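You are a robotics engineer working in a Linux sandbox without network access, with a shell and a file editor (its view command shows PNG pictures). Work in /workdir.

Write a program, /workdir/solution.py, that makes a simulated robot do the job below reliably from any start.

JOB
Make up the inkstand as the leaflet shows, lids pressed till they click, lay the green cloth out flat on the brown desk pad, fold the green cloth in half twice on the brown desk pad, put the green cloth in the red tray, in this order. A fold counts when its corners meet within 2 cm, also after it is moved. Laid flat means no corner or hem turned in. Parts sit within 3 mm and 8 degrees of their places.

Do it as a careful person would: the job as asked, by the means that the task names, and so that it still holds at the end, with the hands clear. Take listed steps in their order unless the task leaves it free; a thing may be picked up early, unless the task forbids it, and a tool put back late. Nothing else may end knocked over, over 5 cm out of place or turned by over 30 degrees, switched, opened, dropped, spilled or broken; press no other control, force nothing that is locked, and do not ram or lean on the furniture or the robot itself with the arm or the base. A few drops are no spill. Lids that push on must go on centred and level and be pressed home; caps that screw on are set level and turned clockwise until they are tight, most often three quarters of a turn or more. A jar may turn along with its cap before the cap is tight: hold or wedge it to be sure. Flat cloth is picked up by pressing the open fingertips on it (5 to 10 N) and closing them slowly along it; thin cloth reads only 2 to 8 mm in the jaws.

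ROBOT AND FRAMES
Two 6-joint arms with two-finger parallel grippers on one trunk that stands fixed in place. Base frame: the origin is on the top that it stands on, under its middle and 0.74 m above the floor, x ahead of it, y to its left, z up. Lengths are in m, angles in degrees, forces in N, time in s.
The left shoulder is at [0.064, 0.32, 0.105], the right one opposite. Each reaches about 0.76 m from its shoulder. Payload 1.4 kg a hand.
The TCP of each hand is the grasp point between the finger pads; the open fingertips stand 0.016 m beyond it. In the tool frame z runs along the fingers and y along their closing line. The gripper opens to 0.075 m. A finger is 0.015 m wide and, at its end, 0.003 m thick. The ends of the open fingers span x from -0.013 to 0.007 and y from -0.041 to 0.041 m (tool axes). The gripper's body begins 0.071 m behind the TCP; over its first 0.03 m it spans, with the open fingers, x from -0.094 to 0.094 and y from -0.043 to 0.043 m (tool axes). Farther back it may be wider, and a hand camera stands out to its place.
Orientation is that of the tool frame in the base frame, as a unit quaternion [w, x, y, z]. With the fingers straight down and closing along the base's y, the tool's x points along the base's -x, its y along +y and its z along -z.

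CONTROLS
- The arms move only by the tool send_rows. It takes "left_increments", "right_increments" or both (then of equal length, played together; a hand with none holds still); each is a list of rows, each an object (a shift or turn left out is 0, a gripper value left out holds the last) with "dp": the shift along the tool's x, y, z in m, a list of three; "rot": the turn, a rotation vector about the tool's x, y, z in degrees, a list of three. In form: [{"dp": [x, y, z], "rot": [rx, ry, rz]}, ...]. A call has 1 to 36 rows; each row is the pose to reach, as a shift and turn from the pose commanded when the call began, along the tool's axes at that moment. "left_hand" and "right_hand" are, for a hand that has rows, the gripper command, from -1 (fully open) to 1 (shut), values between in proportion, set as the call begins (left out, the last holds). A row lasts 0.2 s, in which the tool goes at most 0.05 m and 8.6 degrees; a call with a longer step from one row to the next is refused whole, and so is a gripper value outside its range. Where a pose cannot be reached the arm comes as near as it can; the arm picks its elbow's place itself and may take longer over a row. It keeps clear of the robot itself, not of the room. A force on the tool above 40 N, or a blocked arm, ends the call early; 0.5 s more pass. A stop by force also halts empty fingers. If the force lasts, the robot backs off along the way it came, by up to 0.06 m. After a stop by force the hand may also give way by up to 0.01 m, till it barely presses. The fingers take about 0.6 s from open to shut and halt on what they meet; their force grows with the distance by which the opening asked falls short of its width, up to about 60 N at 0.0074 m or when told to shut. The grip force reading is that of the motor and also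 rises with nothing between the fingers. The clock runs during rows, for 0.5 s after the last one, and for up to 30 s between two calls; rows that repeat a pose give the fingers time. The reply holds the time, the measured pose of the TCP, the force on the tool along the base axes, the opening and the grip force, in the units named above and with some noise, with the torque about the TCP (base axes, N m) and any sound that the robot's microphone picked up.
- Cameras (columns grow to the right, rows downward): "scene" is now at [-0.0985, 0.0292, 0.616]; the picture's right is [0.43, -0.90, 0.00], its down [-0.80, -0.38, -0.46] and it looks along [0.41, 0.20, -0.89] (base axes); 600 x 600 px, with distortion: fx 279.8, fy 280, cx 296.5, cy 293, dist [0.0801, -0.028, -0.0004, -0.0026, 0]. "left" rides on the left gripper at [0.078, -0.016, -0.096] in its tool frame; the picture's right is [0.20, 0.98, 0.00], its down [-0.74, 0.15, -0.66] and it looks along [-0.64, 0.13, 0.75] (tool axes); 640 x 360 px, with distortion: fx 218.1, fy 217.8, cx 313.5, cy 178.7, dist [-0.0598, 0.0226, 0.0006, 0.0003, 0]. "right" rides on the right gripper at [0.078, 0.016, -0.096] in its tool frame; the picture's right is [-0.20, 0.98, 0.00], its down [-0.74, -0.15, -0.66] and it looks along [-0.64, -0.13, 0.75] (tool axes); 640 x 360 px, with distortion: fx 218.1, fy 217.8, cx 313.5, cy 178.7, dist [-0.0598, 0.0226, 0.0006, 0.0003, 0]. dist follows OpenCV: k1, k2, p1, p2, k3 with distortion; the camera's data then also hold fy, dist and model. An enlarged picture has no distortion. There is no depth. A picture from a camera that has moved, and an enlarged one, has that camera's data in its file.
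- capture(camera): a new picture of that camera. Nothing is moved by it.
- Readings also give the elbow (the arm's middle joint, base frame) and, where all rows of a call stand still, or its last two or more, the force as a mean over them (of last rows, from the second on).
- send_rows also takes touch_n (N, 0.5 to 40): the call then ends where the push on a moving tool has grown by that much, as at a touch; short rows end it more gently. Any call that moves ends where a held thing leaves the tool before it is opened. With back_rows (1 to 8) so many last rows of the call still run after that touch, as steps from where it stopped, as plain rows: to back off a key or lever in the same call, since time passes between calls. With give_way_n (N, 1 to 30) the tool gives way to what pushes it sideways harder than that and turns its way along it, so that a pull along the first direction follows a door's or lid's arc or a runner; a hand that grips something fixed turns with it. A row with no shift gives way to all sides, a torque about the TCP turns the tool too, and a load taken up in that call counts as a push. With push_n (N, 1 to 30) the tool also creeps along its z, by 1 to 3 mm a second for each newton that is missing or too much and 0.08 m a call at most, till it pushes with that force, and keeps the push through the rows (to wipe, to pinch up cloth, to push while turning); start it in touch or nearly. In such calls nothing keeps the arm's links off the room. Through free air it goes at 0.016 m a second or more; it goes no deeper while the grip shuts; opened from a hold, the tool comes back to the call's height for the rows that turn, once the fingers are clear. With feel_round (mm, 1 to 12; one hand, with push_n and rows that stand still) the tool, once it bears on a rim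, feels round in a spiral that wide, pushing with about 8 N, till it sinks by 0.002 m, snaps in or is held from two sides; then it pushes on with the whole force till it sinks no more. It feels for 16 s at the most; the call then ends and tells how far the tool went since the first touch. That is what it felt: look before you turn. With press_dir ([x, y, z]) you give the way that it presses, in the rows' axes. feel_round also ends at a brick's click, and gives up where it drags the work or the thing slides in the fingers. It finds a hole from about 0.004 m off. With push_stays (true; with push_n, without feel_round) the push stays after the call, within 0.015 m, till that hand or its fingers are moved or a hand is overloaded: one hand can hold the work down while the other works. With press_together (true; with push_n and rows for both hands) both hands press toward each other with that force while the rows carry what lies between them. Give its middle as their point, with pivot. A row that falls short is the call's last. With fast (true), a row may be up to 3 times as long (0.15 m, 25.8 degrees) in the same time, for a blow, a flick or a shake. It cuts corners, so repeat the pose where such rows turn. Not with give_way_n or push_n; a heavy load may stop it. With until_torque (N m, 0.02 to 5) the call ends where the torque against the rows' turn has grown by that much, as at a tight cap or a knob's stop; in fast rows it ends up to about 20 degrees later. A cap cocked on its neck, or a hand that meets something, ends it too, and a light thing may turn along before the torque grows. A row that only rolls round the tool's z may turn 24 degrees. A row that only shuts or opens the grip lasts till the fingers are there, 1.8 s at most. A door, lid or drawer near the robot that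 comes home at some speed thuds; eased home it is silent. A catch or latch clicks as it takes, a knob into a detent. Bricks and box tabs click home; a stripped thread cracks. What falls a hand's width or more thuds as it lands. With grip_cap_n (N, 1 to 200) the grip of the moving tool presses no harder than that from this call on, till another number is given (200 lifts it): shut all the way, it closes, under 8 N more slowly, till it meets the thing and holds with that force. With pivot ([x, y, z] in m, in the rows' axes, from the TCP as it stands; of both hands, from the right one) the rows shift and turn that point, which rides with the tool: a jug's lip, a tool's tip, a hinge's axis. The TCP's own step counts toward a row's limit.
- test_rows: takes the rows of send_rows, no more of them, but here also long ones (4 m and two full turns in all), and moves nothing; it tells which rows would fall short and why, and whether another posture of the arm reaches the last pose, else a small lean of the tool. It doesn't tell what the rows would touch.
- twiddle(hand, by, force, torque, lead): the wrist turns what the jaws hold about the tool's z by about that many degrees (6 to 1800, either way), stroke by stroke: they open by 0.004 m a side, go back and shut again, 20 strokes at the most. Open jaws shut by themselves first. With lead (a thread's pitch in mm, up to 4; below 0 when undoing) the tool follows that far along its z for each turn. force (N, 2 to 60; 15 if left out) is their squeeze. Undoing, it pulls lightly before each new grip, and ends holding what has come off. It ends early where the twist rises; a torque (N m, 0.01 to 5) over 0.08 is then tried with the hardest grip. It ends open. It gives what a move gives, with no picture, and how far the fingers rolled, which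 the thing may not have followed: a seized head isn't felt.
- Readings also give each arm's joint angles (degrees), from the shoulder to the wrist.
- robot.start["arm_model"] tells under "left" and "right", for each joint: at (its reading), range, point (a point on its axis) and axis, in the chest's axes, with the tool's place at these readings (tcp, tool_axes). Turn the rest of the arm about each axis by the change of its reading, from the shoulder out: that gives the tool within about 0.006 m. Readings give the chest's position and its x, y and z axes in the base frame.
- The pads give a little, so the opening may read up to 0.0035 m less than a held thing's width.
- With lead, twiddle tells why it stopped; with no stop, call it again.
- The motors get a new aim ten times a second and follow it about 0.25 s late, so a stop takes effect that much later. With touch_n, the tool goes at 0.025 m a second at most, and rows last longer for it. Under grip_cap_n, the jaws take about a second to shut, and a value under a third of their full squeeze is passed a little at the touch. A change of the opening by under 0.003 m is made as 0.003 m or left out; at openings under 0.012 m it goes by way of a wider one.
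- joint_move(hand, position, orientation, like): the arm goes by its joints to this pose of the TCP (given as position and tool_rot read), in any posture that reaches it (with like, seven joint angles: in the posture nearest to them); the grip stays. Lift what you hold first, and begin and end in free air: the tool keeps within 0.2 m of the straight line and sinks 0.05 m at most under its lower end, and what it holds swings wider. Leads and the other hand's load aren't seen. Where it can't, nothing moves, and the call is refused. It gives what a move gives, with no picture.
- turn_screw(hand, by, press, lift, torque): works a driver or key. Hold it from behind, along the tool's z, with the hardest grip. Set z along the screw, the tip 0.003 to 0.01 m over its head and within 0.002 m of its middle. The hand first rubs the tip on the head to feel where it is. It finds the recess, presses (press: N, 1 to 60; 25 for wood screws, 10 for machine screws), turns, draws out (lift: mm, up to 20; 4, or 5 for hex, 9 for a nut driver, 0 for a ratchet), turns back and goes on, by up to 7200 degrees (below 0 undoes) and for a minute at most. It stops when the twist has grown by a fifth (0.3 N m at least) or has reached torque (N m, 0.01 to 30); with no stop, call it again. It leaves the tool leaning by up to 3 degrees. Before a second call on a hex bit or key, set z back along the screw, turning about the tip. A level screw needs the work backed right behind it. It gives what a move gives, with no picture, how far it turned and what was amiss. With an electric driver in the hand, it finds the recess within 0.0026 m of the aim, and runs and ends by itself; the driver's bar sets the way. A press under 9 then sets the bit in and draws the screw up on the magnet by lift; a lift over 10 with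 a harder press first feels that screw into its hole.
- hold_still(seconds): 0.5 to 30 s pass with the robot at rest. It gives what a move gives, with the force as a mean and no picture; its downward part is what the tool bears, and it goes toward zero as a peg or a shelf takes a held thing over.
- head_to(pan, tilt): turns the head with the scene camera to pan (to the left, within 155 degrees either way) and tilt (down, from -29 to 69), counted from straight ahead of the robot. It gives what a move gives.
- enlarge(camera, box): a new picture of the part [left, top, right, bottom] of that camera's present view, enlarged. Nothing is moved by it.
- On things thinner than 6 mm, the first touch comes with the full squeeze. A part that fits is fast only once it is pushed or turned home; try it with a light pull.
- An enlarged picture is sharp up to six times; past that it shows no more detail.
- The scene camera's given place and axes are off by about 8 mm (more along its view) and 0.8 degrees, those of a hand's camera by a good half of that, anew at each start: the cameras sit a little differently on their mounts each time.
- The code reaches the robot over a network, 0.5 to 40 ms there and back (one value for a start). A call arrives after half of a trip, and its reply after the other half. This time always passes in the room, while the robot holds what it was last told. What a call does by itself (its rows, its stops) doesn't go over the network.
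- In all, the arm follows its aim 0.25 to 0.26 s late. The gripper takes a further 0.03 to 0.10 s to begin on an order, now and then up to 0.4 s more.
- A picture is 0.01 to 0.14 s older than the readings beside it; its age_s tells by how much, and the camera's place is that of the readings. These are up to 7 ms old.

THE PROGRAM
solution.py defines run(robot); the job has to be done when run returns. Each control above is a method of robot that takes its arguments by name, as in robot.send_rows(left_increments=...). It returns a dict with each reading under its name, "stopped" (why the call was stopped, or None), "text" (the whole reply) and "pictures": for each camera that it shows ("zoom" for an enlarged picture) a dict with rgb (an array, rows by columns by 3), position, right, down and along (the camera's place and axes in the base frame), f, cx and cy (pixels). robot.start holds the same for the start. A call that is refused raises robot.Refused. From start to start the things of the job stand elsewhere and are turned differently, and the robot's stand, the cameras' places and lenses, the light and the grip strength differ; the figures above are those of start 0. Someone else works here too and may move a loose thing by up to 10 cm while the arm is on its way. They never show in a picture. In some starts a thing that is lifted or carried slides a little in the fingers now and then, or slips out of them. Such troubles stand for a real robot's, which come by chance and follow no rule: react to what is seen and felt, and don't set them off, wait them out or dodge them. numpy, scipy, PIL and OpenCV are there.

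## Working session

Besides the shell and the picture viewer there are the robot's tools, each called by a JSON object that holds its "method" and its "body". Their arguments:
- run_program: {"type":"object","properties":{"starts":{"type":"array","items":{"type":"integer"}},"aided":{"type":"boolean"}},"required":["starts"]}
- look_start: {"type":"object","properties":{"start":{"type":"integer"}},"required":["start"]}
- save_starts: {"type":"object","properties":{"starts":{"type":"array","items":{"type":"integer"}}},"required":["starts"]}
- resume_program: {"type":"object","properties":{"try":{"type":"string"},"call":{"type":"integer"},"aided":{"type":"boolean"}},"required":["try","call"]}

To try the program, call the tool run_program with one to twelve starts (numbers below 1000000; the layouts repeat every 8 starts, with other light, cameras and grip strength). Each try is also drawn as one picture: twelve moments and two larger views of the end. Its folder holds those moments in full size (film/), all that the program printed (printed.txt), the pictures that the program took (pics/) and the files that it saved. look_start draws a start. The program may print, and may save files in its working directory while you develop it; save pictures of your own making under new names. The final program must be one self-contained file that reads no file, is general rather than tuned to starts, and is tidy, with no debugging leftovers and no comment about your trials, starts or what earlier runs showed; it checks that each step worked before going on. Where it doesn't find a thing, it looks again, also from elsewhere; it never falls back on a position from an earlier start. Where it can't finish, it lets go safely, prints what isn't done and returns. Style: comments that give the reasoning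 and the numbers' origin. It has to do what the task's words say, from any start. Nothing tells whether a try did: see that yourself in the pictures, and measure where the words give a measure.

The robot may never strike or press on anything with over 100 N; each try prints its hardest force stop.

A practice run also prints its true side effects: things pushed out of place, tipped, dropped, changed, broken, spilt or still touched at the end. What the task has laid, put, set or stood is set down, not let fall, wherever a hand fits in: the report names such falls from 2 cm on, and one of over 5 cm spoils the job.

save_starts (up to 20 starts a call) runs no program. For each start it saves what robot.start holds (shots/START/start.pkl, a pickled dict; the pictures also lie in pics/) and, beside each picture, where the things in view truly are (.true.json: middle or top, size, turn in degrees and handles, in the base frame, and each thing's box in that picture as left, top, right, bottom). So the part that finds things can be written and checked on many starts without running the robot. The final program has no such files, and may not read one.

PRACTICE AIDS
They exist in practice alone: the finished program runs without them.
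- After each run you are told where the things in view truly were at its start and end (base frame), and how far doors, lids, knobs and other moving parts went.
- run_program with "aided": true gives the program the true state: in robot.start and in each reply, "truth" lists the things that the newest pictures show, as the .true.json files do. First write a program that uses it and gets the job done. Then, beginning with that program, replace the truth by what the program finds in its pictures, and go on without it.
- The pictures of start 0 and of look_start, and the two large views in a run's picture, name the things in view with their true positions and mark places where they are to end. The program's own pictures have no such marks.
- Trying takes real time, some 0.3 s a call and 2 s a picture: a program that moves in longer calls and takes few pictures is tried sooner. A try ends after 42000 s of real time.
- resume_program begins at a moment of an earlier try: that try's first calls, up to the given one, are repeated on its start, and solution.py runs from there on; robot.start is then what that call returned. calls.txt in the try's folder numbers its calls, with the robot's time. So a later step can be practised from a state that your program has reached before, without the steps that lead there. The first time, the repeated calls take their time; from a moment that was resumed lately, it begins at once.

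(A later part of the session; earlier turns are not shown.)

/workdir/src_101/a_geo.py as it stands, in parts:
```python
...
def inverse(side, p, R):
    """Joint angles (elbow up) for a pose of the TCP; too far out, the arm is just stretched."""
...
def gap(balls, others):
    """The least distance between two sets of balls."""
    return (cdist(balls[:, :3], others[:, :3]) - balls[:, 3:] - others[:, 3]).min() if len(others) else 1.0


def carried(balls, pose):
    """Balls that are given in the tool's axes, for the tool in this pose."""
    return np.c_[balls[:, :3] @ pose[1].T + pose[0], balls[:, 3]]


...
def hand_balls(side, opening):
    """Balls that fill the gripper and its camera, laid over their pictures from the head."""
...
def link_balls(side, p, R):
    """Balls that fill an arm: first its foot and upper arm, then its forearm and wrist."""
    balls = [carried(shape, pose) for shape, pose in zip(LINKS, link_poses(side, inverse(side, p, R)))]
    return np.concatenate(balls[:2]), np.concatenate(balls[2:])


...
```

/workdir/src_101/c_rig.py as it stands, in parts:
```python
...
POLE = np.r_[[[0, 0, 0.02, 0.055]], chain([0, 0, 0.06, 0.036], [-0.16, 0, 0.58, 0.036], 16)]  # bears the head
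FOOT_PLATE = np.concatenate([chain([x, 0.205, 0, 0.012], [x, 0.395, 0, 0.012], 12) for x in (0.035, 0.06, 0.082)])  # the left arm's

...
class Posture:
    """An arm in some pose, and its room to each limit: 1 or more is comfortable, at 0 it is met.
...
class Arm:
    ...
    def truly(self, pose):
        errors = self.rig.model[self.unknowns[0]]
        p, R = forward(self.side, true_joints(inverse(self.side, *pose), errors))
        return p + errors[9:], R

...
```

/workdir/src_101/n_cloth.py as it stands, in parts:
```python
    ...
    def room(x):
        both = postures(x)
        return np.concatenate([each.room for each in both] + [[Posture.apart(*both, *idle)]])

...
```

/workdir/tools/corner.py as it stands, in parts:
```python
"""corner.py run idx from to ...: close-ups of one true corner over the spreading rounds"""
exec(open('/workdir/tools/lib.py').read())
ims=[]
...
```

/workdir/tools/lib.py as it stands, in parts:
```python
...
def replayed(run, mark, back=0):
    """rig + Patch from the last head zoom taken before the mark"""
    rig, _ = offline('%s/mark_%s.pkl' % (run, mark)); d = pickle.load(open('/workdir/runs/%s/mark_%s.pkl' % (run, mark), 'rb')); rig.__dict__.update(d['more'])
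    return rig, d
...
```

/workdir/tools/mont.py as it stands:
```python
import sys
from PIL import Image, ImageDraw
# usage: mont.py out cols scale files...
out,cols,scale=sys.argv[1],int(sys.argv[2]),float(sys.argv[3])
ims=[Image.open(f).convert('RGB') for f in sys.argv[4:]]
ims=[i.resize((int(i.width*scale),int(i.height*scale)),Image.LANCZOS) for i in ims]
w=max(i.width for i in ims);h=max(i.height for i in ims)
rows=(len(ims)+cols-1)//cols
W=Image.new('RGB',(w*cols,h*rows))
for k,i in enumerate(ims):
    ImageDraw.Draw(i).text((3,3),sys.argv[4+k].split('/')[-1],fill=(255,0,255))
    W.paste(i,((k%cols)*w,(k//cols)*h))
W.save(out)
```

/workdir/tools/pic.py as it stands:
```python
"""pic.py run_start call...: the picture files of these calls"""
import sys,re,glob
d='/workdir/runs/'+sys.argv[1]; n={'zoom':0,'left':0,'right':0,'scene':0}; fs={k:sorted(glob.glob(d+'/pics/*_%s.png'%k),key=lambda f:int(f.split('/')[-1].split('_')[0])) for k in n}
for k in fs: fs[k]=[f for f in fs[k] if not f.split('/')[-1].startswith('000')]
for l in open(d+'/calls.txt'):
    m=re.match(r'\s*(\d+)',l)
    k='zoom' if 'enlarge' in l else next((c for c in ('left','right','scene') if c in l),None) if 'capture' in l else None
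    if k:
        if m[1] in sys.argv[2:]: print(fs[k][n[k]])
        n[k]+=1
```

```bash
cd /workdir && python3 tools/mont.py pics/m.png 3 0.75 runs/101_start67/d021_unseen.jpg $(python3 tools/pic.py 101_start55 494 551) $(python3 tools/pic.py 101_start63 605) $(python3 tools/pic.py 101_start65 504) $(python3 tools/pic.py 101_start60 832)
```

```text
(no output)
```

View /workdir/pics/m.png

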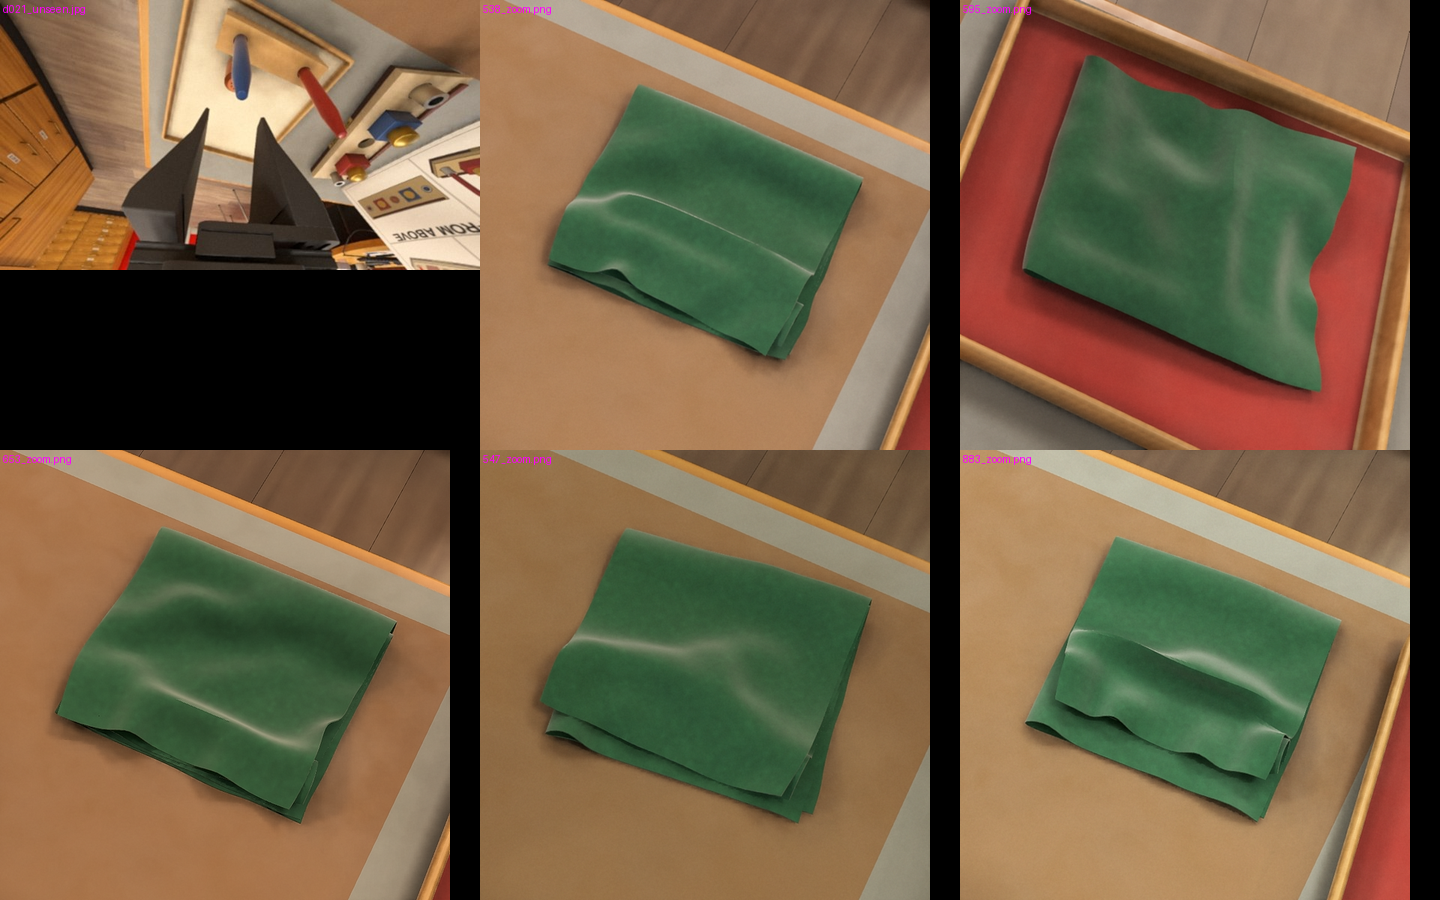

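```bash
cd /workdir && cat tools/fold2.py; python3 tools/fold2.py 101; python3 tools/fold2.py 096; fs=""; for s in 55 60 63 65 62 70; do c=$(grep -E "CLOTH down" runs/101_start$s/log.txt | sed -n 2p | sed -E 's/\[([0-9]+) .*/\1/'); fs="$fs $(python3 tools/pic.py 101_start$s $((c-2)) $c)"; done; python3 - $fs <<'EOF'
import sys
from PIL import Image
W=Image.new('RGB',(1500,1125))
for k,f in enumerate(sys.argv[1:]):
    im=Image.open(f)
    if 'scene' in f: im=im.crop((280,220,460,400))
    W.paste(im.resize((375,375),Image.LANCZOS),(k%4*375,k//4*375))
W.save('pics/m.png')
EOF
```

```text
import sys, re, glob, numpy as np, subprocess
f = lambda v: '(%3d,%3d,%2d)' % tuple(np.round(v[:3])) if len(v)>2 else '(%3d,%3d)' % tuple(np.round(v))
fs=[]
for d in sorted(glob.glob('/workdir/runs/%s*' % sys.argv[1])):
    for seg in open(d + '/log.txt').read().split('MARK turned')[1:]:
        if 'SPREAD fold2' not in seg.split('MARK')[0]: continue
        seg = seg.split('MARK')[0]; C = re.findall(r'CLOTH (.*?) (\[\[.*\]\])', seg)
        g = lambda t: np.array(eval([c for n, c in C if t in n][-1])) * 1000
        half, dn, end, held = g('half'), g('down'), g(' p '), g('held'); o = np.argsort(half[:, 2]); lo, hi = o[:2], o[2:]
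        near = np.array(re.search(r'near \[(.*)\]', seg)[1].split(), float) * 1000; ld = re.search(r'lead (\S+) (\S+) \((\S+), (\S+)\)', seg)
        print(d[-2:], 'lead %2d span %3d beside %2d %2d' % tuple(1000 * float(v) for v in ld.groups()), 'held', f(held[hi].mean(0)), 'seen-true', f(near[:2] - half[lo].mean(0)[:2]), 'turn %.0f' % -np.degrees(np.arctan2(near[2] - near[0], near[3] - near[1])),
              'low moved', f((end - half)[lo].mean(0)[:2]), 'top at down', f(dn[hi].mean(0) - half[lo].mean(0)), 'end', f(end[hi].mean(0) - half[lo].mean(0)), re.search(r'oblong (.*) skew', seg)[1])
        k = int([n for n, c in C if ' p ' in n][-1].split()[0]); fs += glob.glob(d + '/d%03d_*' % k)
from PIL import Image, ImageDraw
W = Image.new('RGB', (280 * 7, 280 * -(-len(fs) // 7)))
for k, n in enumerate(fs):
    W.paste(Image.open(n).crop((160, 0, 440, 280)), (k % 7 * 280, k // 7 * 280)); ImageDraw.Draw(W).text((k % 7 * 280, k // 7 * 280 + 265), n.split('start')[1])
W.save('/workdir/pics/m.png')
55 lead 14 span 106 beside 24 24 held (464, 58,24) seen-true ( -6,  2) turn 3 low moved ( -4, -3) top at down (  3, 10,27) end ( -8,  6, 6) off [ 5. -7.  4.  1.] blunt [5. 4. 2. 2.] ragged 4
60 lead 15 span 105 beside 25 24 held (456, 49,28) seen-true (  4,  7) turn 0 low moved (-12, -3) top at down ( 12,  6,31) end ( 10,  2,14) off [1. 6. 4. 7.] blunt [2. 3. 5. 2.] ragged 3
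62 lead 13 span 104 beside 25 25 held (458, 50,26) seen-true (  3,  3) turn 1 low moved (  0,  0) top at down (  8,  9,30) end (  0,  2, 0) off [2. 5. 6. 4.] blunt [7. 1. 2. 3.] ragged 6
63 lead 14 span 107 beside 24 24 held (460, 52,22) seen-true ( -2, 10) turn 2 low moved ( -3,  0) top at down (  8, 10,32) end (  0,  6, 8) off [5. 3. 6. 3.] blunt [5. 1. 3. 2.] ragged 5
64 lead  9 span 105 beside 24 24 held (458, 56,26) seen-true (-10, -2) turn 2 low moved ( -4, -7) top at down ( -2,  2,25) end ( -9,  1, 2) off [6. 1. 4. 6.] blunt [8. 4. 0. 1.] ragged 6
65 lead 13 span 105 beside 24 24 held (459, 54,22) seen-true (-12,  5) turn 0 low moved ( -2, -4) top at down (  3, 15,31) end ( -2, 11,11) off [ 8. 10.  3.  2.] blunt [10.  5.  4.  2.] ragged 8
66 lead 12 span 107 beside 25 23 held (454, 52,28) seen-true (  3,  1) turn 3 low moved ( -5,  0) top at down ( 12, 12,32) end (-12, -2,-3) off [ 3. 17.  2.  5.] blunt [4. 4. 2. 2.] ragged 3
68 lead 11 span 105 beside 25 24 held (462, 60,23) seen-true (  2, -4) turn 1 low moved (  0,  0) top at down (  0, 13,27) end ( -3,  4, 2) off [5. 8. 5. 2.] blunt [6. 4. 3. 2.] ragged 5
70 lead 14 span 104 beside 25 25 held (456, 55,28) seen-true ( -3,  5) turn -0 low moved (  0,  0) top at down (  8,  8,32) end (  3,  1, 6) off [-0.  4.  6.  4.] blunt [1. 2. 1. 5.] ragged 3
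71 lead 13 span 103 beside 24 24 held (456, 58,25) seen-true ( -3, -1) turn 0 low moved ( -2,  0) top at down (  3,  8,32) end ( -2,  1, 1) off [ 0. 11.  7.  2.] blunt [2. 4. 2. 3.] ragged 2
38 lead 13 span 105 beside 24 25 held (456, 52,26) seen-true ( -7,  3) turn 0 low moved (  0,  0) top at down (  6, 11,30) end (  0,  7, 6) off [8. 3. 5. 1.] blunt [7. 5. 2. 4.] ragged 6
47 lead 14 span 104 beside 24 24 held (456, 54,23) seen-true (-10,  7) turn -3 low moved ( -1,  0) top at down (  5, 15,32) end ( -2, 10, 2) off [12. 16.  5.  4.] blunt [11. 11.  6.  4.] ragged 9
47 lead 12 span 105 beside 24 24 held (458, 53,27) seen-true ( -1, -3) turn 1 low moved ( -4,  5) top at down (  8,  4,34) end ( -2,  2, 1) off [1. 7. 7. 3.] blunt [2. 4. 1. 1.] ragged 3
51 lead 14 span 103 beside 25 24 held (459, 52,28) seen-true (  8,  6) turn 3 low moved (-14, -4) top at down (  7, 10,32) end ( -6,  2, 0) off [2. 4. 4. 3.] blunt [4. 1. 2. 3.] ragged 4
54 lead 12 span 103 beside 26 25 held (455, 60,28) seen-true ( -4,  3) turn -1 low moved ( -2, -2) top at down (  8, 10,28) end (  1,  2, 0) off [2. 6. 4. 3.] blunt [2. 3. 2. 3.] ragged 2
54 lead 13 span 105 beside 25 25 held (450, 52,28) seen-true ( -8, -4) turn -0 low moved ( -6, -3) top at down ( 16,  0,32) end (-14,-12, 4) off [2. 7. 5. 6.] blunt [5. 2. 3. 2.] ragged 4
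56 lead  9 span 107 beside 24 24 held (446, 54,24) seen-true (  0,  4) turn 0 low moved (  0, -2) top at down ( 16, 14,30) end (  2,  5, 0) off [10.  5.  7.  3.] blunt [9. 7. 4. 4.] ragged 7
57 lead  8 span 103 beside 24 24 held (462, 64,20) seen-true ( -7,  0) turn 2 low moved ( -2, -2) top at down ( -2, 16,25) end ( -3,  6, 2) off [2. 3. 3. 4.] blunt [2. 4. 1. 1.] ragged 4
57 lead 12 span 104 beside 24 24 held (459, 57,24) seen-true ( -8,  0) turn 2 low moved (  0,  0) top at down (  4, 11,28) end ( -3,  3, 2) off [4. 6. 5. 5.] blunt [4. 3. 2. 2.] ragged 3
58 lead 17 span 105 beside 25 24 held (460, 53,25) seen-true ( -5,  8) turn -0 low moved (  0, -1) top at down ( 16, 10,34) end (  6, -1, 7) off [2. 7. 4. 2.] blunt [2. 5. 1. 2.] ragged 3
58 lead 13 span 105 beside 25 24 held (459, 52,24) seen-true ( -4,  7) turn -0 low moved (  0,  0) top at down (  7, 11,33) end ( -2,  6, 5) off [5. 7. 6. 4.] blunt [2. 3. 2. 2.] ragged 2
59 lead 13 span 106 beside 24 24 held (458, 56,25) seen-true (  9,  7) turn 1 low moved (  0, -1) top at down (  7, 12,28) end (  0,  5, 3) off [2. 8. 6. 2.] blunt [5. 3. 1. 2.] ragged 4
61 lead 13 span 105 beside 23 24 held (456, 55,22) seen-true ( -1, -2) turn -0 low moved ( -2, -1) top at down (  9,  7,27) end (  2,  1, 0) off [  1.  -6.   5. -11.] blunt [1. 2. 2. 2.] ragged 2
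```

View /workdir/pics/m.png

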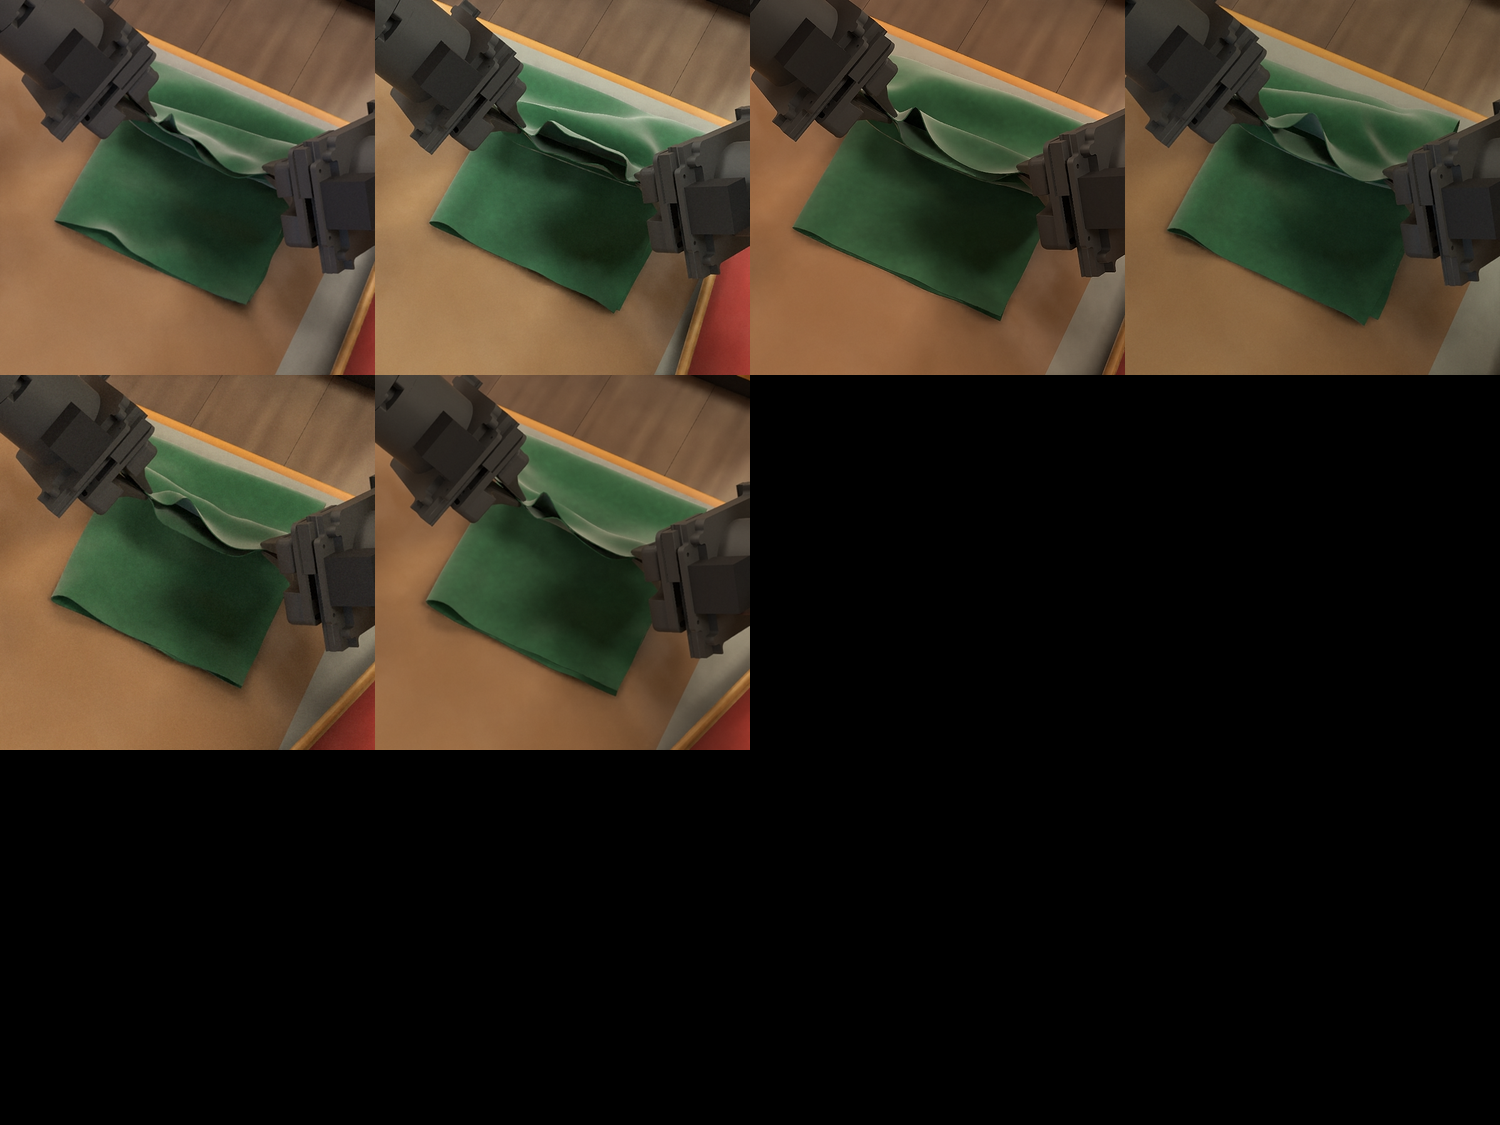

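```bash
cd /workdir && sed -n '/^def fold_again/,/slip_out/p' src_095/p_fold.py | grep -E "arch|carry_between"; python3 tools/growth.py 095;  python3 tools/growth.py 088; python3 tools/growth.py 096; python3 tools/c.py 101_start69 606 622 | cut -c1-220
```

```text
    carry_between(rig, [(rig.brink + 0.01, y, 0.05, span, 0, 0), (rig.brink + 0.04, y, 0.11, span, 0, 0.15)], step=0.012)
    arch = [(0.15, 0.10, 0.45), (0.085, 0.06, 0.8)]
    carry_between(rig, [(x + out, y, z, span, 0, flip) for out, z, flip in arch], step=0.012)
    arch = [(0.025, 0.025, 1), (0, 0.009, 1)]
    carry_between(rig, [(*(goal + out * toward(turned)), z, span, turned, flip) for out, z, flip in arch], step=0.012)
095 38 13/4  10/5   8/5  | 11 16 17 21 | fold2 [[-8, 4], [-4, -4], [-9, 4]] end [[-11, 3], [-1, -10], [-11, 9]]
095 40  4/4   5/4   5/4  | 19 19 21 15 | fold2 [[-4, 4], [-9, -5], [-4, 2]] end [[-1, 4], [-9, 11], [1, 3]]
095 42 24/4  23/2  23/2  | 24 23 23 | fold2 [[-17, -15], [-1, -2], [-4, -2]] end [[-16, -14], [-1, 0], [-2, 1]]
095 45  1/7   2/6   3/6  |  5  5  8  5 | fold2 [[2, -1], [-1, 1], [0, -2]] end [[2, 0], [-2, 1], [1, -2]]
095 47 11/4  11/2   9/2  | 21 18 24 24 | fold2 [[-7, 6], [-10, -7], [-11, 10]] end [[-5, 6], [-9, -18], [-4, 5]]
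095 51 15/4  17/6  16/3  | 30 | fold2 [[-24, 18], [-12, 7], [-14, 13]] end [[-18, -24], [-7, -12], [-13, -14]]
095 52 28/30 31/30 30/30 | 74 | fold2 [[-30, 6], [-73, -10], [-10, -3]] end [[-6, -30], [10, -73], [3, -10]]
088 37  9/10  9/5   9/4  | 13 14 14 13 | fold2 [[-7, 1], [-5, 1], [-2, -1]] end [[-3, 1], [0, 0], [5, -2]]
088 39  8/4   7/4   6/4  | 11 14 12 11 | fold2 [[-4, 4], [3, 6], [-4, 7]] end [[-5, 5], [5, 9], [1, 6]]
088 41  5/6   6/7   6/7  |  8  8  7  9 | fold2 [[-5, 3], [-1, -3], [-4, 4]] end [[-2, 4], [1, -2], [5, -2]]
088 42 14/2  16/3  14/4  | 23 23 24 26 | fold2 [[-21, 10], [-9, 1], [-9, 4]] end [[-26, 3], [-13, 1], [-10, 0]]
088 43  5/4   5/4   4/4  |  7  4  9  6 | fold2 [[-1, 3], [1, 1], [-5, 2]] end [[-4, 5], [0, 5], [-2, 1]]
088 44  3/8   4/7   3/5  |  5  6  7  8 | fold2 [[-3, 1], [-1, -1], [-1, -2]] end [[-1, 2], [1, -1], [2, -4]]
088 45 10/11 13/9  12/11 | 32 24 22 | fold2 [[-19, 7], [-13, -15], [-9, -6]] end [[-19, 8], [-14, -5], [-5, 0]]
088 47 17/7  20/6  19/5  | 24 | fold2 [[-23, 8], [-21, -2], [-18, 3]] end [[-8, -23], [2, -21], [-3, -18]]
096 38  7/0   7/4   7/4   6/6  | 16 13 13  9 | fold2 [[-5, 5], [-8, 4], [-11, 1]] end [[-3, 3], [-4, 3], [-3, -2]]
096 47 16/7  16/7  16/7  16/8  | 19 | fold2 [[11, -12], [-5, -1], [-4, -9]] end [[12, 11], [1, -5], [9, -4]]
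096 47  5/1  10/3  10/3   9/2  | 10 12 10 14 | fold2 [[-7, 4], [2, -1], [-2, 2]] end [[-3, 4], [5, -2], [7, -6]]
096 51  4/1   5/3   5/3   3/2  | 12 | fold2 [[-2, 5], [-6, -6], [-6, -5]] end [[-5, -2], [6, -6], [5, -6]]
096 54 10/3  10/4  10/4  10/4  | 10  9 14  5 | fold2 [[3, -9], [0, -6], [-5, -8]] end [[5, 0], [4, -1], [3, -3]]
096 54 20/8  20/7  20/7  21/8  22/6  | 26 | fold2 [[-11, -18], [4, 3], [4, -4]] end [[18, -11], [-3, 4], [4, 4]]
096 56 11/9  10/8  10/8  11/7  | 17 | fold2 [[10, -6], [2, -1], [-6, -9]] end [[6, 10], [1, 2], [9, -6]]
096 57  6/8   5/6   5/6   5/7  | 13 12 12  8 | fold2 [[3, -4], [-8, 3], [-4, -5]] end [[-2, -3], [-7, 3], [-6, -5]]
096 57  4/6   2/6   2/6   3/5  | 10  8 12  6 | fold2 [[-1, -2], [-1, 1], [-7, 2]] end [[0, -2], [-1, 3], [-3, -2]]
096 58  6/5   8/7   8/7   8/4  | 14  8 12 10 | fold2 [[-6, 6], [-1, -6], [-5, 0]] end [[-8, 5], [-2, 2], [0, 0]]
096 58  8/9   7/7   7/7   5/7  | 14 12 22 10 | fold2 [[-3, 4], [-6, 5], [-11, 2]] end [[-1, 5], [-3, 6], [0, -3]]
096 59  6/10  6/9   6/9   6/8  | 10  9 12 11 | fold2 [[-2, 5], [-7, 0], [-7, 5]] end [[-6, 6], [-10, 2], [-7, 1]]
096 61  2/3   4/1   4/1   4/2  | 11 10 12 14 | fold2 [[-2, 4], [0, -6], [-6, 3]] end [[-2, 4], [1, -4], [0, 10]]
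607 52 held area 0.51 (145,70,4) (442,51,26) (445,52,26) (138,74,4) 0.49 0.029
607 lead 0.004831537774589195 0.10500000240321011 (0.0249999999492571, 0.024999997647534716)
610 dragged (241,62,5) (483,52,129) (484,54,131) (233,66,4) 0.41 0.144
613 53 half area 0.24 (244,61,5) (320,71,72) (322,69,70) (237,65,5) 0.28 0.079
613 near [0.2402 0.0705 0.2363 0.2178]
615 down (244,60,5) (246,72,31) (250,71,30) (236,64,7) 0.24 0.041
618    >> send_rows ['the left upper arm leant on something, up to 18 N', 'stopped in row 3 (left hand): the arm was blocked; the commanded pose is now the measured one']
618    POSES [[0.2477, 0.2265, 0.049], [0.323, 0.849, 0.409, 0.083], 0.02, [0.2453, 0.0567, 0.0495], [-0.421, 0.905, -0.058, 0.004], 0.0198]
618 TROUBLE stopped in row 3 (left hand): the arm was blocked; the commanded pose is now the measured one ['fold_again', 'slip_out', 'lift_off', 'shift', 'carry', 'travel', 'play']
```

```bash
cd /workdir && cat > /tmp/t.py <<'EOF'
exec(open('/workdir/tools/lib.py').read())
rig,d=replayed('101_start69','turned4'); arm=rig.left; arm.opening=0.02
w,x,y,z=[0.323, 0.849, 0.409, 0.083]; read=(np.array([0.2477, 0.2265, 0.049]),Rotation.from_quat([x,y,z,w]).as_matrix())
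print(rig.model['left arm'].round(3))
for name,pose in (('read',read),('true',arm.truly(read)),('true-t',(arm.truly(read)[0]-rig.model['left arm'][9:],arm.truly(read)[1]))):
    h=carried(hand_balls('left',0.02),pose); u,f=link_balls('left',*pose); D=cdist(h[:,:3],u[:,:3])-h[:,3:]-u[:,3]; i,j=np.unravel_index(D.argmin(),D.shape)
    print(name,D.min(),i,hand_balls('left',0.02)[i],j,u[j],inverse('left',*pose).round(), gap(f[8:],u))
print(Posture(arm,arm.truly(read)).room.round(1))
EOF
python3 /tmp/t.py; grep -h "leant" runs/09*/log.txt runs/10*/log.txt runs/088*/log.txt | cut -c1-150
```

```text
[-1.492  0.095  0.995 -1.507 -2.495 -0.251  0.071  0.427  0.506 -0.     0.008  0.002]
read 0.02177346163058956 7 [-0.044  0.    -0.145  0.039] 10 [0.0792 0.2944 0.105  0.046 ] [  16.  -56.  161.   40.   70. -106.] 0.030893729942249523
true 0.01842048931612157 7 [-0.044  0.    -0.145  0.039] 10 [0.0797 0.2964 0.105  0.046 ] [  10.  -56.  162.   42.   65. -110.] 0.027898017884127144
true-t 0.019311907431302552 7 [-0.044  0.    -0.145  0.039] 10 [0.0794 0.295  0.105  0.046 ] [  15.  -56.  162.   39.   67. -106.] 0.02752690632132178
[19.6  4.   1.7  6.   8.4  1.5 17.2  1.5  7.9]
[522 904s]    >> send_rows ['the left upper arm leant on something, up to 6 N']
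[618 1088s]    >> send_rows ['the left upper arm leant on something, up to 18 N', 'stopped in row 3 (left hand): the arm was blocked; the commanded po
[831 1444s]    >> send_rows ['the left upper arm leant on something, up to 10 N']
[832 1450s]    >> send_rows ['the left upper arm leant on something, up to 4 N']
[804 1465s]    >> send_rows ['the left forearm leant on something, up to 5 N']
```

```bash
cd /workdir && wc -l src/*.py && cat tools/b.sh && cat src/dbg.py
```

```text
   251 src/a_geo.py
   286 src/b_see.py
   376 src/c_rig.py
   197 src/d_cal.py
   109 src/dbg.py
     0 src/exp.py
   119 src/f_ink.py
   352 src/g_ink.py
   176 src/m_cloth.py
   283 src/n_cloth.py
   382 src/p_fold.py
  2531 total
#!/bin/bash
cd /workdir/src; cat [a-y]_*.py dbg.py ${1:-exp.py} > ../solution.py; python3 -m py_compile ../solution.py
# ---- development only
import time, pickle, os, sys
from PIL import Image
np.set_printoptions(precision=4, suppress=True, linewidth=220, legacy='1.25')
CAP = [1900]; _n = [0]; _log = open('log.txt', 'a'); _T0 = time.time(); _calls = [0]; _t = [0.0]; TRUTH = {}
def LOG(*a):
    print('[%d %.0fs]' % (_calls[0], _t[0]), *a, file=_log, flush=True)
def SAVE(name, im):
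    _n[0] += 1
    Image.fromarray(np.clip(im, 0, 255).astype(np.uint8)).save('d%03d_%s.jpg' % (_n[0], name.split(' ')[0]), quality=88)
    return _n[0]
def DRAW(v, Es, sc=1):
    im = cv2.resize(np.clip(v.rgb if hasattr(v, 'rgb') else v, 0, 255).astype(np.uint8), None, fx=sc, fy=sc, interpolation=cv2.INTER_CUBIC)
    for E, col in zip(Es, [(0, 255, 0), (255, 0, 255), (0, 255, 255), (0, 0, 255)] * 9):
        for q in np.asarray(E).reshape(-1, 2):
            cv2.circle(im, tuple(int(round(t)) for t in np.clip((q + 0.5) * sc - 0.5, -9, 9999)), 1, col, -1)
    return im
def DEBUG_FIT(name, fit):
    uv = fit.outline(fit.x)[:, 0]
    im = DRAW(fit.view, [uv[fit.found], uv[~fit.found]])
    im[cv2.Canny((fit.hidden * 255).astype(np.uint8), 50, 100) > 0] = (0, 0, 255)
    k = SAVE(name, im)
    LOG('fit', k, name, 'n', fit.count, 'share %.2f surprise %.1f rms %.2f' % (fit.share, fit.surprise, fit.misfit(fit.x).std() if fit.count else 0))
class Spy:
    def __init__(s, robot):
        s._r = robot; s.start = robot.start; s.Refused = robot.Refused; s.note(robot.start)
    def note(s, r):
        T = r.get('truth') or []
        if isinstance(T, dict): T = T.get('things', [])
        for n in set(t['name'] for t in T): TRUTH[n] = [t for t in T if t['name'] == n]
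    def __getattr__(s, k):
        def f(**kw):
            if _t[0] > CAP[0]: raise SystemError('time cap')
            r = getattr(s._r, k)(**kw); _calls[0] += 1; _t[0] = r.get('t', _t[0]); s.note(r)
            if k not in ('capture', 'enlarge'):
                extra = [l for l in r['text'].split('\n') if not l.startswith(('left_', 'right_', 'chest', 'head', 't:', 'left joints allow', 'right joints allow', 'stops so far'))]
                if extra: LOG('   >>', k, extra)
                if any('would meet' in l or 'leant' in l for l in extra): LOG('   POSES', [r[a + b] for a in ('left', 'right') for b in ('_position', '_tool_rot', '_width')])
            return r
        return f
def CLOTH(tag=''):
    for t in TRUTH.get('green cloth', []):
        LOG('CLOTH', tag, t.get('own_corners'), t.get('lies_open'), t.get('top_z'), {k: t[k] for k in t if k not in ('name', 'centre', 'corners', 'top_z', 'own_corners', 'lies_open', 'box')})
def MARK(rig, tag, **extra):
    m = rig.model
    pickle.dump(dict(model=(m.slots, m.x, m.prior, m.sd, m.cov), arms=[(a.aim, a.opening, a.mount, a.lens.__dict__) for a in (rig.left, rig.right)], head=rig.head.__dict__, start=rig.robot.start, calls=_calls[0], extra=extra, state=[{k: getattr(a, k) for k in ('yaw', 'tilt', 'inner') if hasattr(a, k)} for a in (rig.left, rig.right)], more={k: {n: b for n, b in v.items() if isinstance(n, str)} | {'%s %s' % (n.name, n.slot): b for n, b in v.items() if not isinstance(n, str) and 'ink' not in extra} if k == 'obstacles' else v for k, v in rig.__dict__.items() if k not in ('robot', 'model', 'left', 'right', 'head', 'arms')}), open('mark_%s.pkl' % tag, 'wb'))
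    LOG('MARK', tag)
def RESUME(robot, path, call=0):
    d = pickle.load(open(path, 'rb')); robot = Spy(robot); robot.start = d['start']; rig = Rig(robot); m = rig.model
    m.slots, m.x, m.prior, m.sd, m.cov = d['model']; rig.head.__dict__ = d['head']; _calls[0] = call or d['calls']
    r = robot.hold_still(seconds=0.5)
    for a, s in zip((rig.left, rig.right), d['arms']):
        a.aim, a.opening, a.mount, a.lens.__dict__ = s; a.take_readings(r)
    for a, s in zip((rig.left, rig.right), d.get('state', ())): a.__dict__.update(s)
    rig.__dict__.update(d.get('more', {}))
    return rig, d['extra']
PADBOX = at(np.array([[0, 0], [0.45, 0], [0.45, 0.42], [0.1, 0.42]]), 0.0)
def SHOT(rig, tag, z=0.0):
    v = rig.look(np.r_[PADBOX, at(np.array([[0.25, 0.15]]), z)]); SAVE(tag, v.rgb); CLOTH(tag); return v
def CORNERS():
    return np.array(TRUTH['green cloth'][0]['own_corners'])
def TEST(arm, poses):
    rows = [{'dp': (arm.aim[1].T @ (p - arm.aim[0])).tolist(), 'rot': turn_of(arm.aim[1].T @ R).tolist()} for p, R in map(arm.as_read, poses)]
    return arm.rig.robot._r.test_rows(**{arm.side + '_increments': rows})['text']
def PATCH(rig, tag, marks=(), z=0.002):
    P = Patch(rig, z); SHOWP(P, tag, marks); return P
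def SHOWP(P, tag, marks=()):
    im = CLOTH_PLAN.picture(P.view, 0.002)[0]
    pts = [CLOTH_PLAN.pixel(P.rim[::3]), CLOTH_PLAN.pixel(CORNERS()) if TRUTH else []]
    im = DRAW(im * (170 / np.percentile(im[..., 0], 70)), pts)
    for q in pts[1]: cv2.circle(im, tuple(int(t) for t in q), 4, (255, 0, 255), 1)
    for m in marks: cv2.circle(im, tuple(int(t) for t in CLOTH_PLAN.pixel(np.asarray(m))), 6, (0, 255, 255), 2)
    k = SAVE(tag, im[::-1, ::-1][30:480, 70:620]); CLOTH('%d %s area %.2f' % (k, tag, P.area / CLOTH_SIDE ** 2))
    pickle.dump((P.rim, P.view.__dict__, CORNERS() if TRUTH else None), open('patch%03d.pkl' % k, 'wb')) if 0 else None
HB = np.array([[0.38, 0.38, 0], [0.38, -0.05, 0.32], [0.38, 0.38, 0.32], [0.38, -0.05, 0.]])
def SEE(rig, tag, B=None):
    v = rig.look(HB if B is None else B); CLOTH(tag); SAVE(tag, DRAW(v, [[], v.project(CORNERS())] if TRUTH else [])[80:520]); return v
def NEAR(rig, tag, p, r=0.05):
    v = rig.look(np.asarray(p) + r * AROUND, 0); SAVE(tag, cv2.resize(v.rgb, (300, 300), interpolation=cv2.INTER_AREA) * 1.2); return v
def HAND(arm, tag):
    v = arm.look(TIPS + 0.04 * AROUND, 0); SAVE(tag, cv2.resize(v.rgb[:, 140:500], (300, 300), interpolation=cv2.INTER_AREA) * 1.2); return v
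def HANDS(rig):
    return np.vstack([cv2.resize(arm.look(TIPS + [0, arm.inner * arm.width / 2, -0.01] + 0.035 * AROUND, 0).rgb[:, 140:500], (300, 300), interpolation=cv2.INTER_AREA) * 1.2 for arm in rig.arms])
TURN = [float(os.environ.get('TURN', 35))]
def WHERE(e):
    import traceback; return [f.name for f in traceback.extract_tb(e.__traceback__)][1:]
TN = {'inkwell': 'inkwell', 'lid': 'inkwell lid', 'socket': 'pen socket', 'shaker': 'sand shaker', 'pen': 'desk pen'}
def ERR(part, where):
    c = placed([0, 0, part.height / 2], where); ts = TRUTH.get(TN[part.kind])
    if not ts: return ''
    t = min(ts, key=lambda t: length(t['centre'] - c))
    return 'err %s tilt %s' % (((c - t['centre']) * 1000).round(1), t.get('tilt')) + (' yaw %.1f' % wrap(where[2] - t['yaw'], 90) if part.kind == 'inkwell' else '')
def TRUE(part, seat=False):
    ts = TRUTH.get(TN[part.kind])
    if not ts: return ''
    if not seat: return [(t['centre'], t.get('tilt')) for t in ts]
    b = TRUTH['inkstand base'][0]
    cs = [placed([k * part.slot, 0, part.home + part.height / 2], [*b['centre'][:2], b['yaw']]) for k in (1, -1)]
    t, c = min(((t, cs[0]) for t in ts), key=lambda u: length(u[0]['centre'] - u[1]))
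    return 'off %s tilt %s' % (((t['centre'] - c) * 1000).round(), t.get('tilt'))
def SPREAD(tag):
    if not TRUTH: return
    c = CORNERS(); LOG('SPREAD', tag, '%.0f' % (1000 * cdist(c, c).max()), ((c - c.mean(0)) * 1000).round().astype(int).tolist(), c.mean(0).round(3), TRUTH['green cloth'][0].get('top_z'))
def run(robot):
    import traceback
    try: main(robot)
    except Exception as e: LOG('FAILED', repr(e), [(f.name, f.lineno) for f in traceback.extract_tb(e.__traceback__)][1:])
def START():
    return int(os.getcwd().split('start')[-1]) if 'start' in os.getcwd() else 0
```

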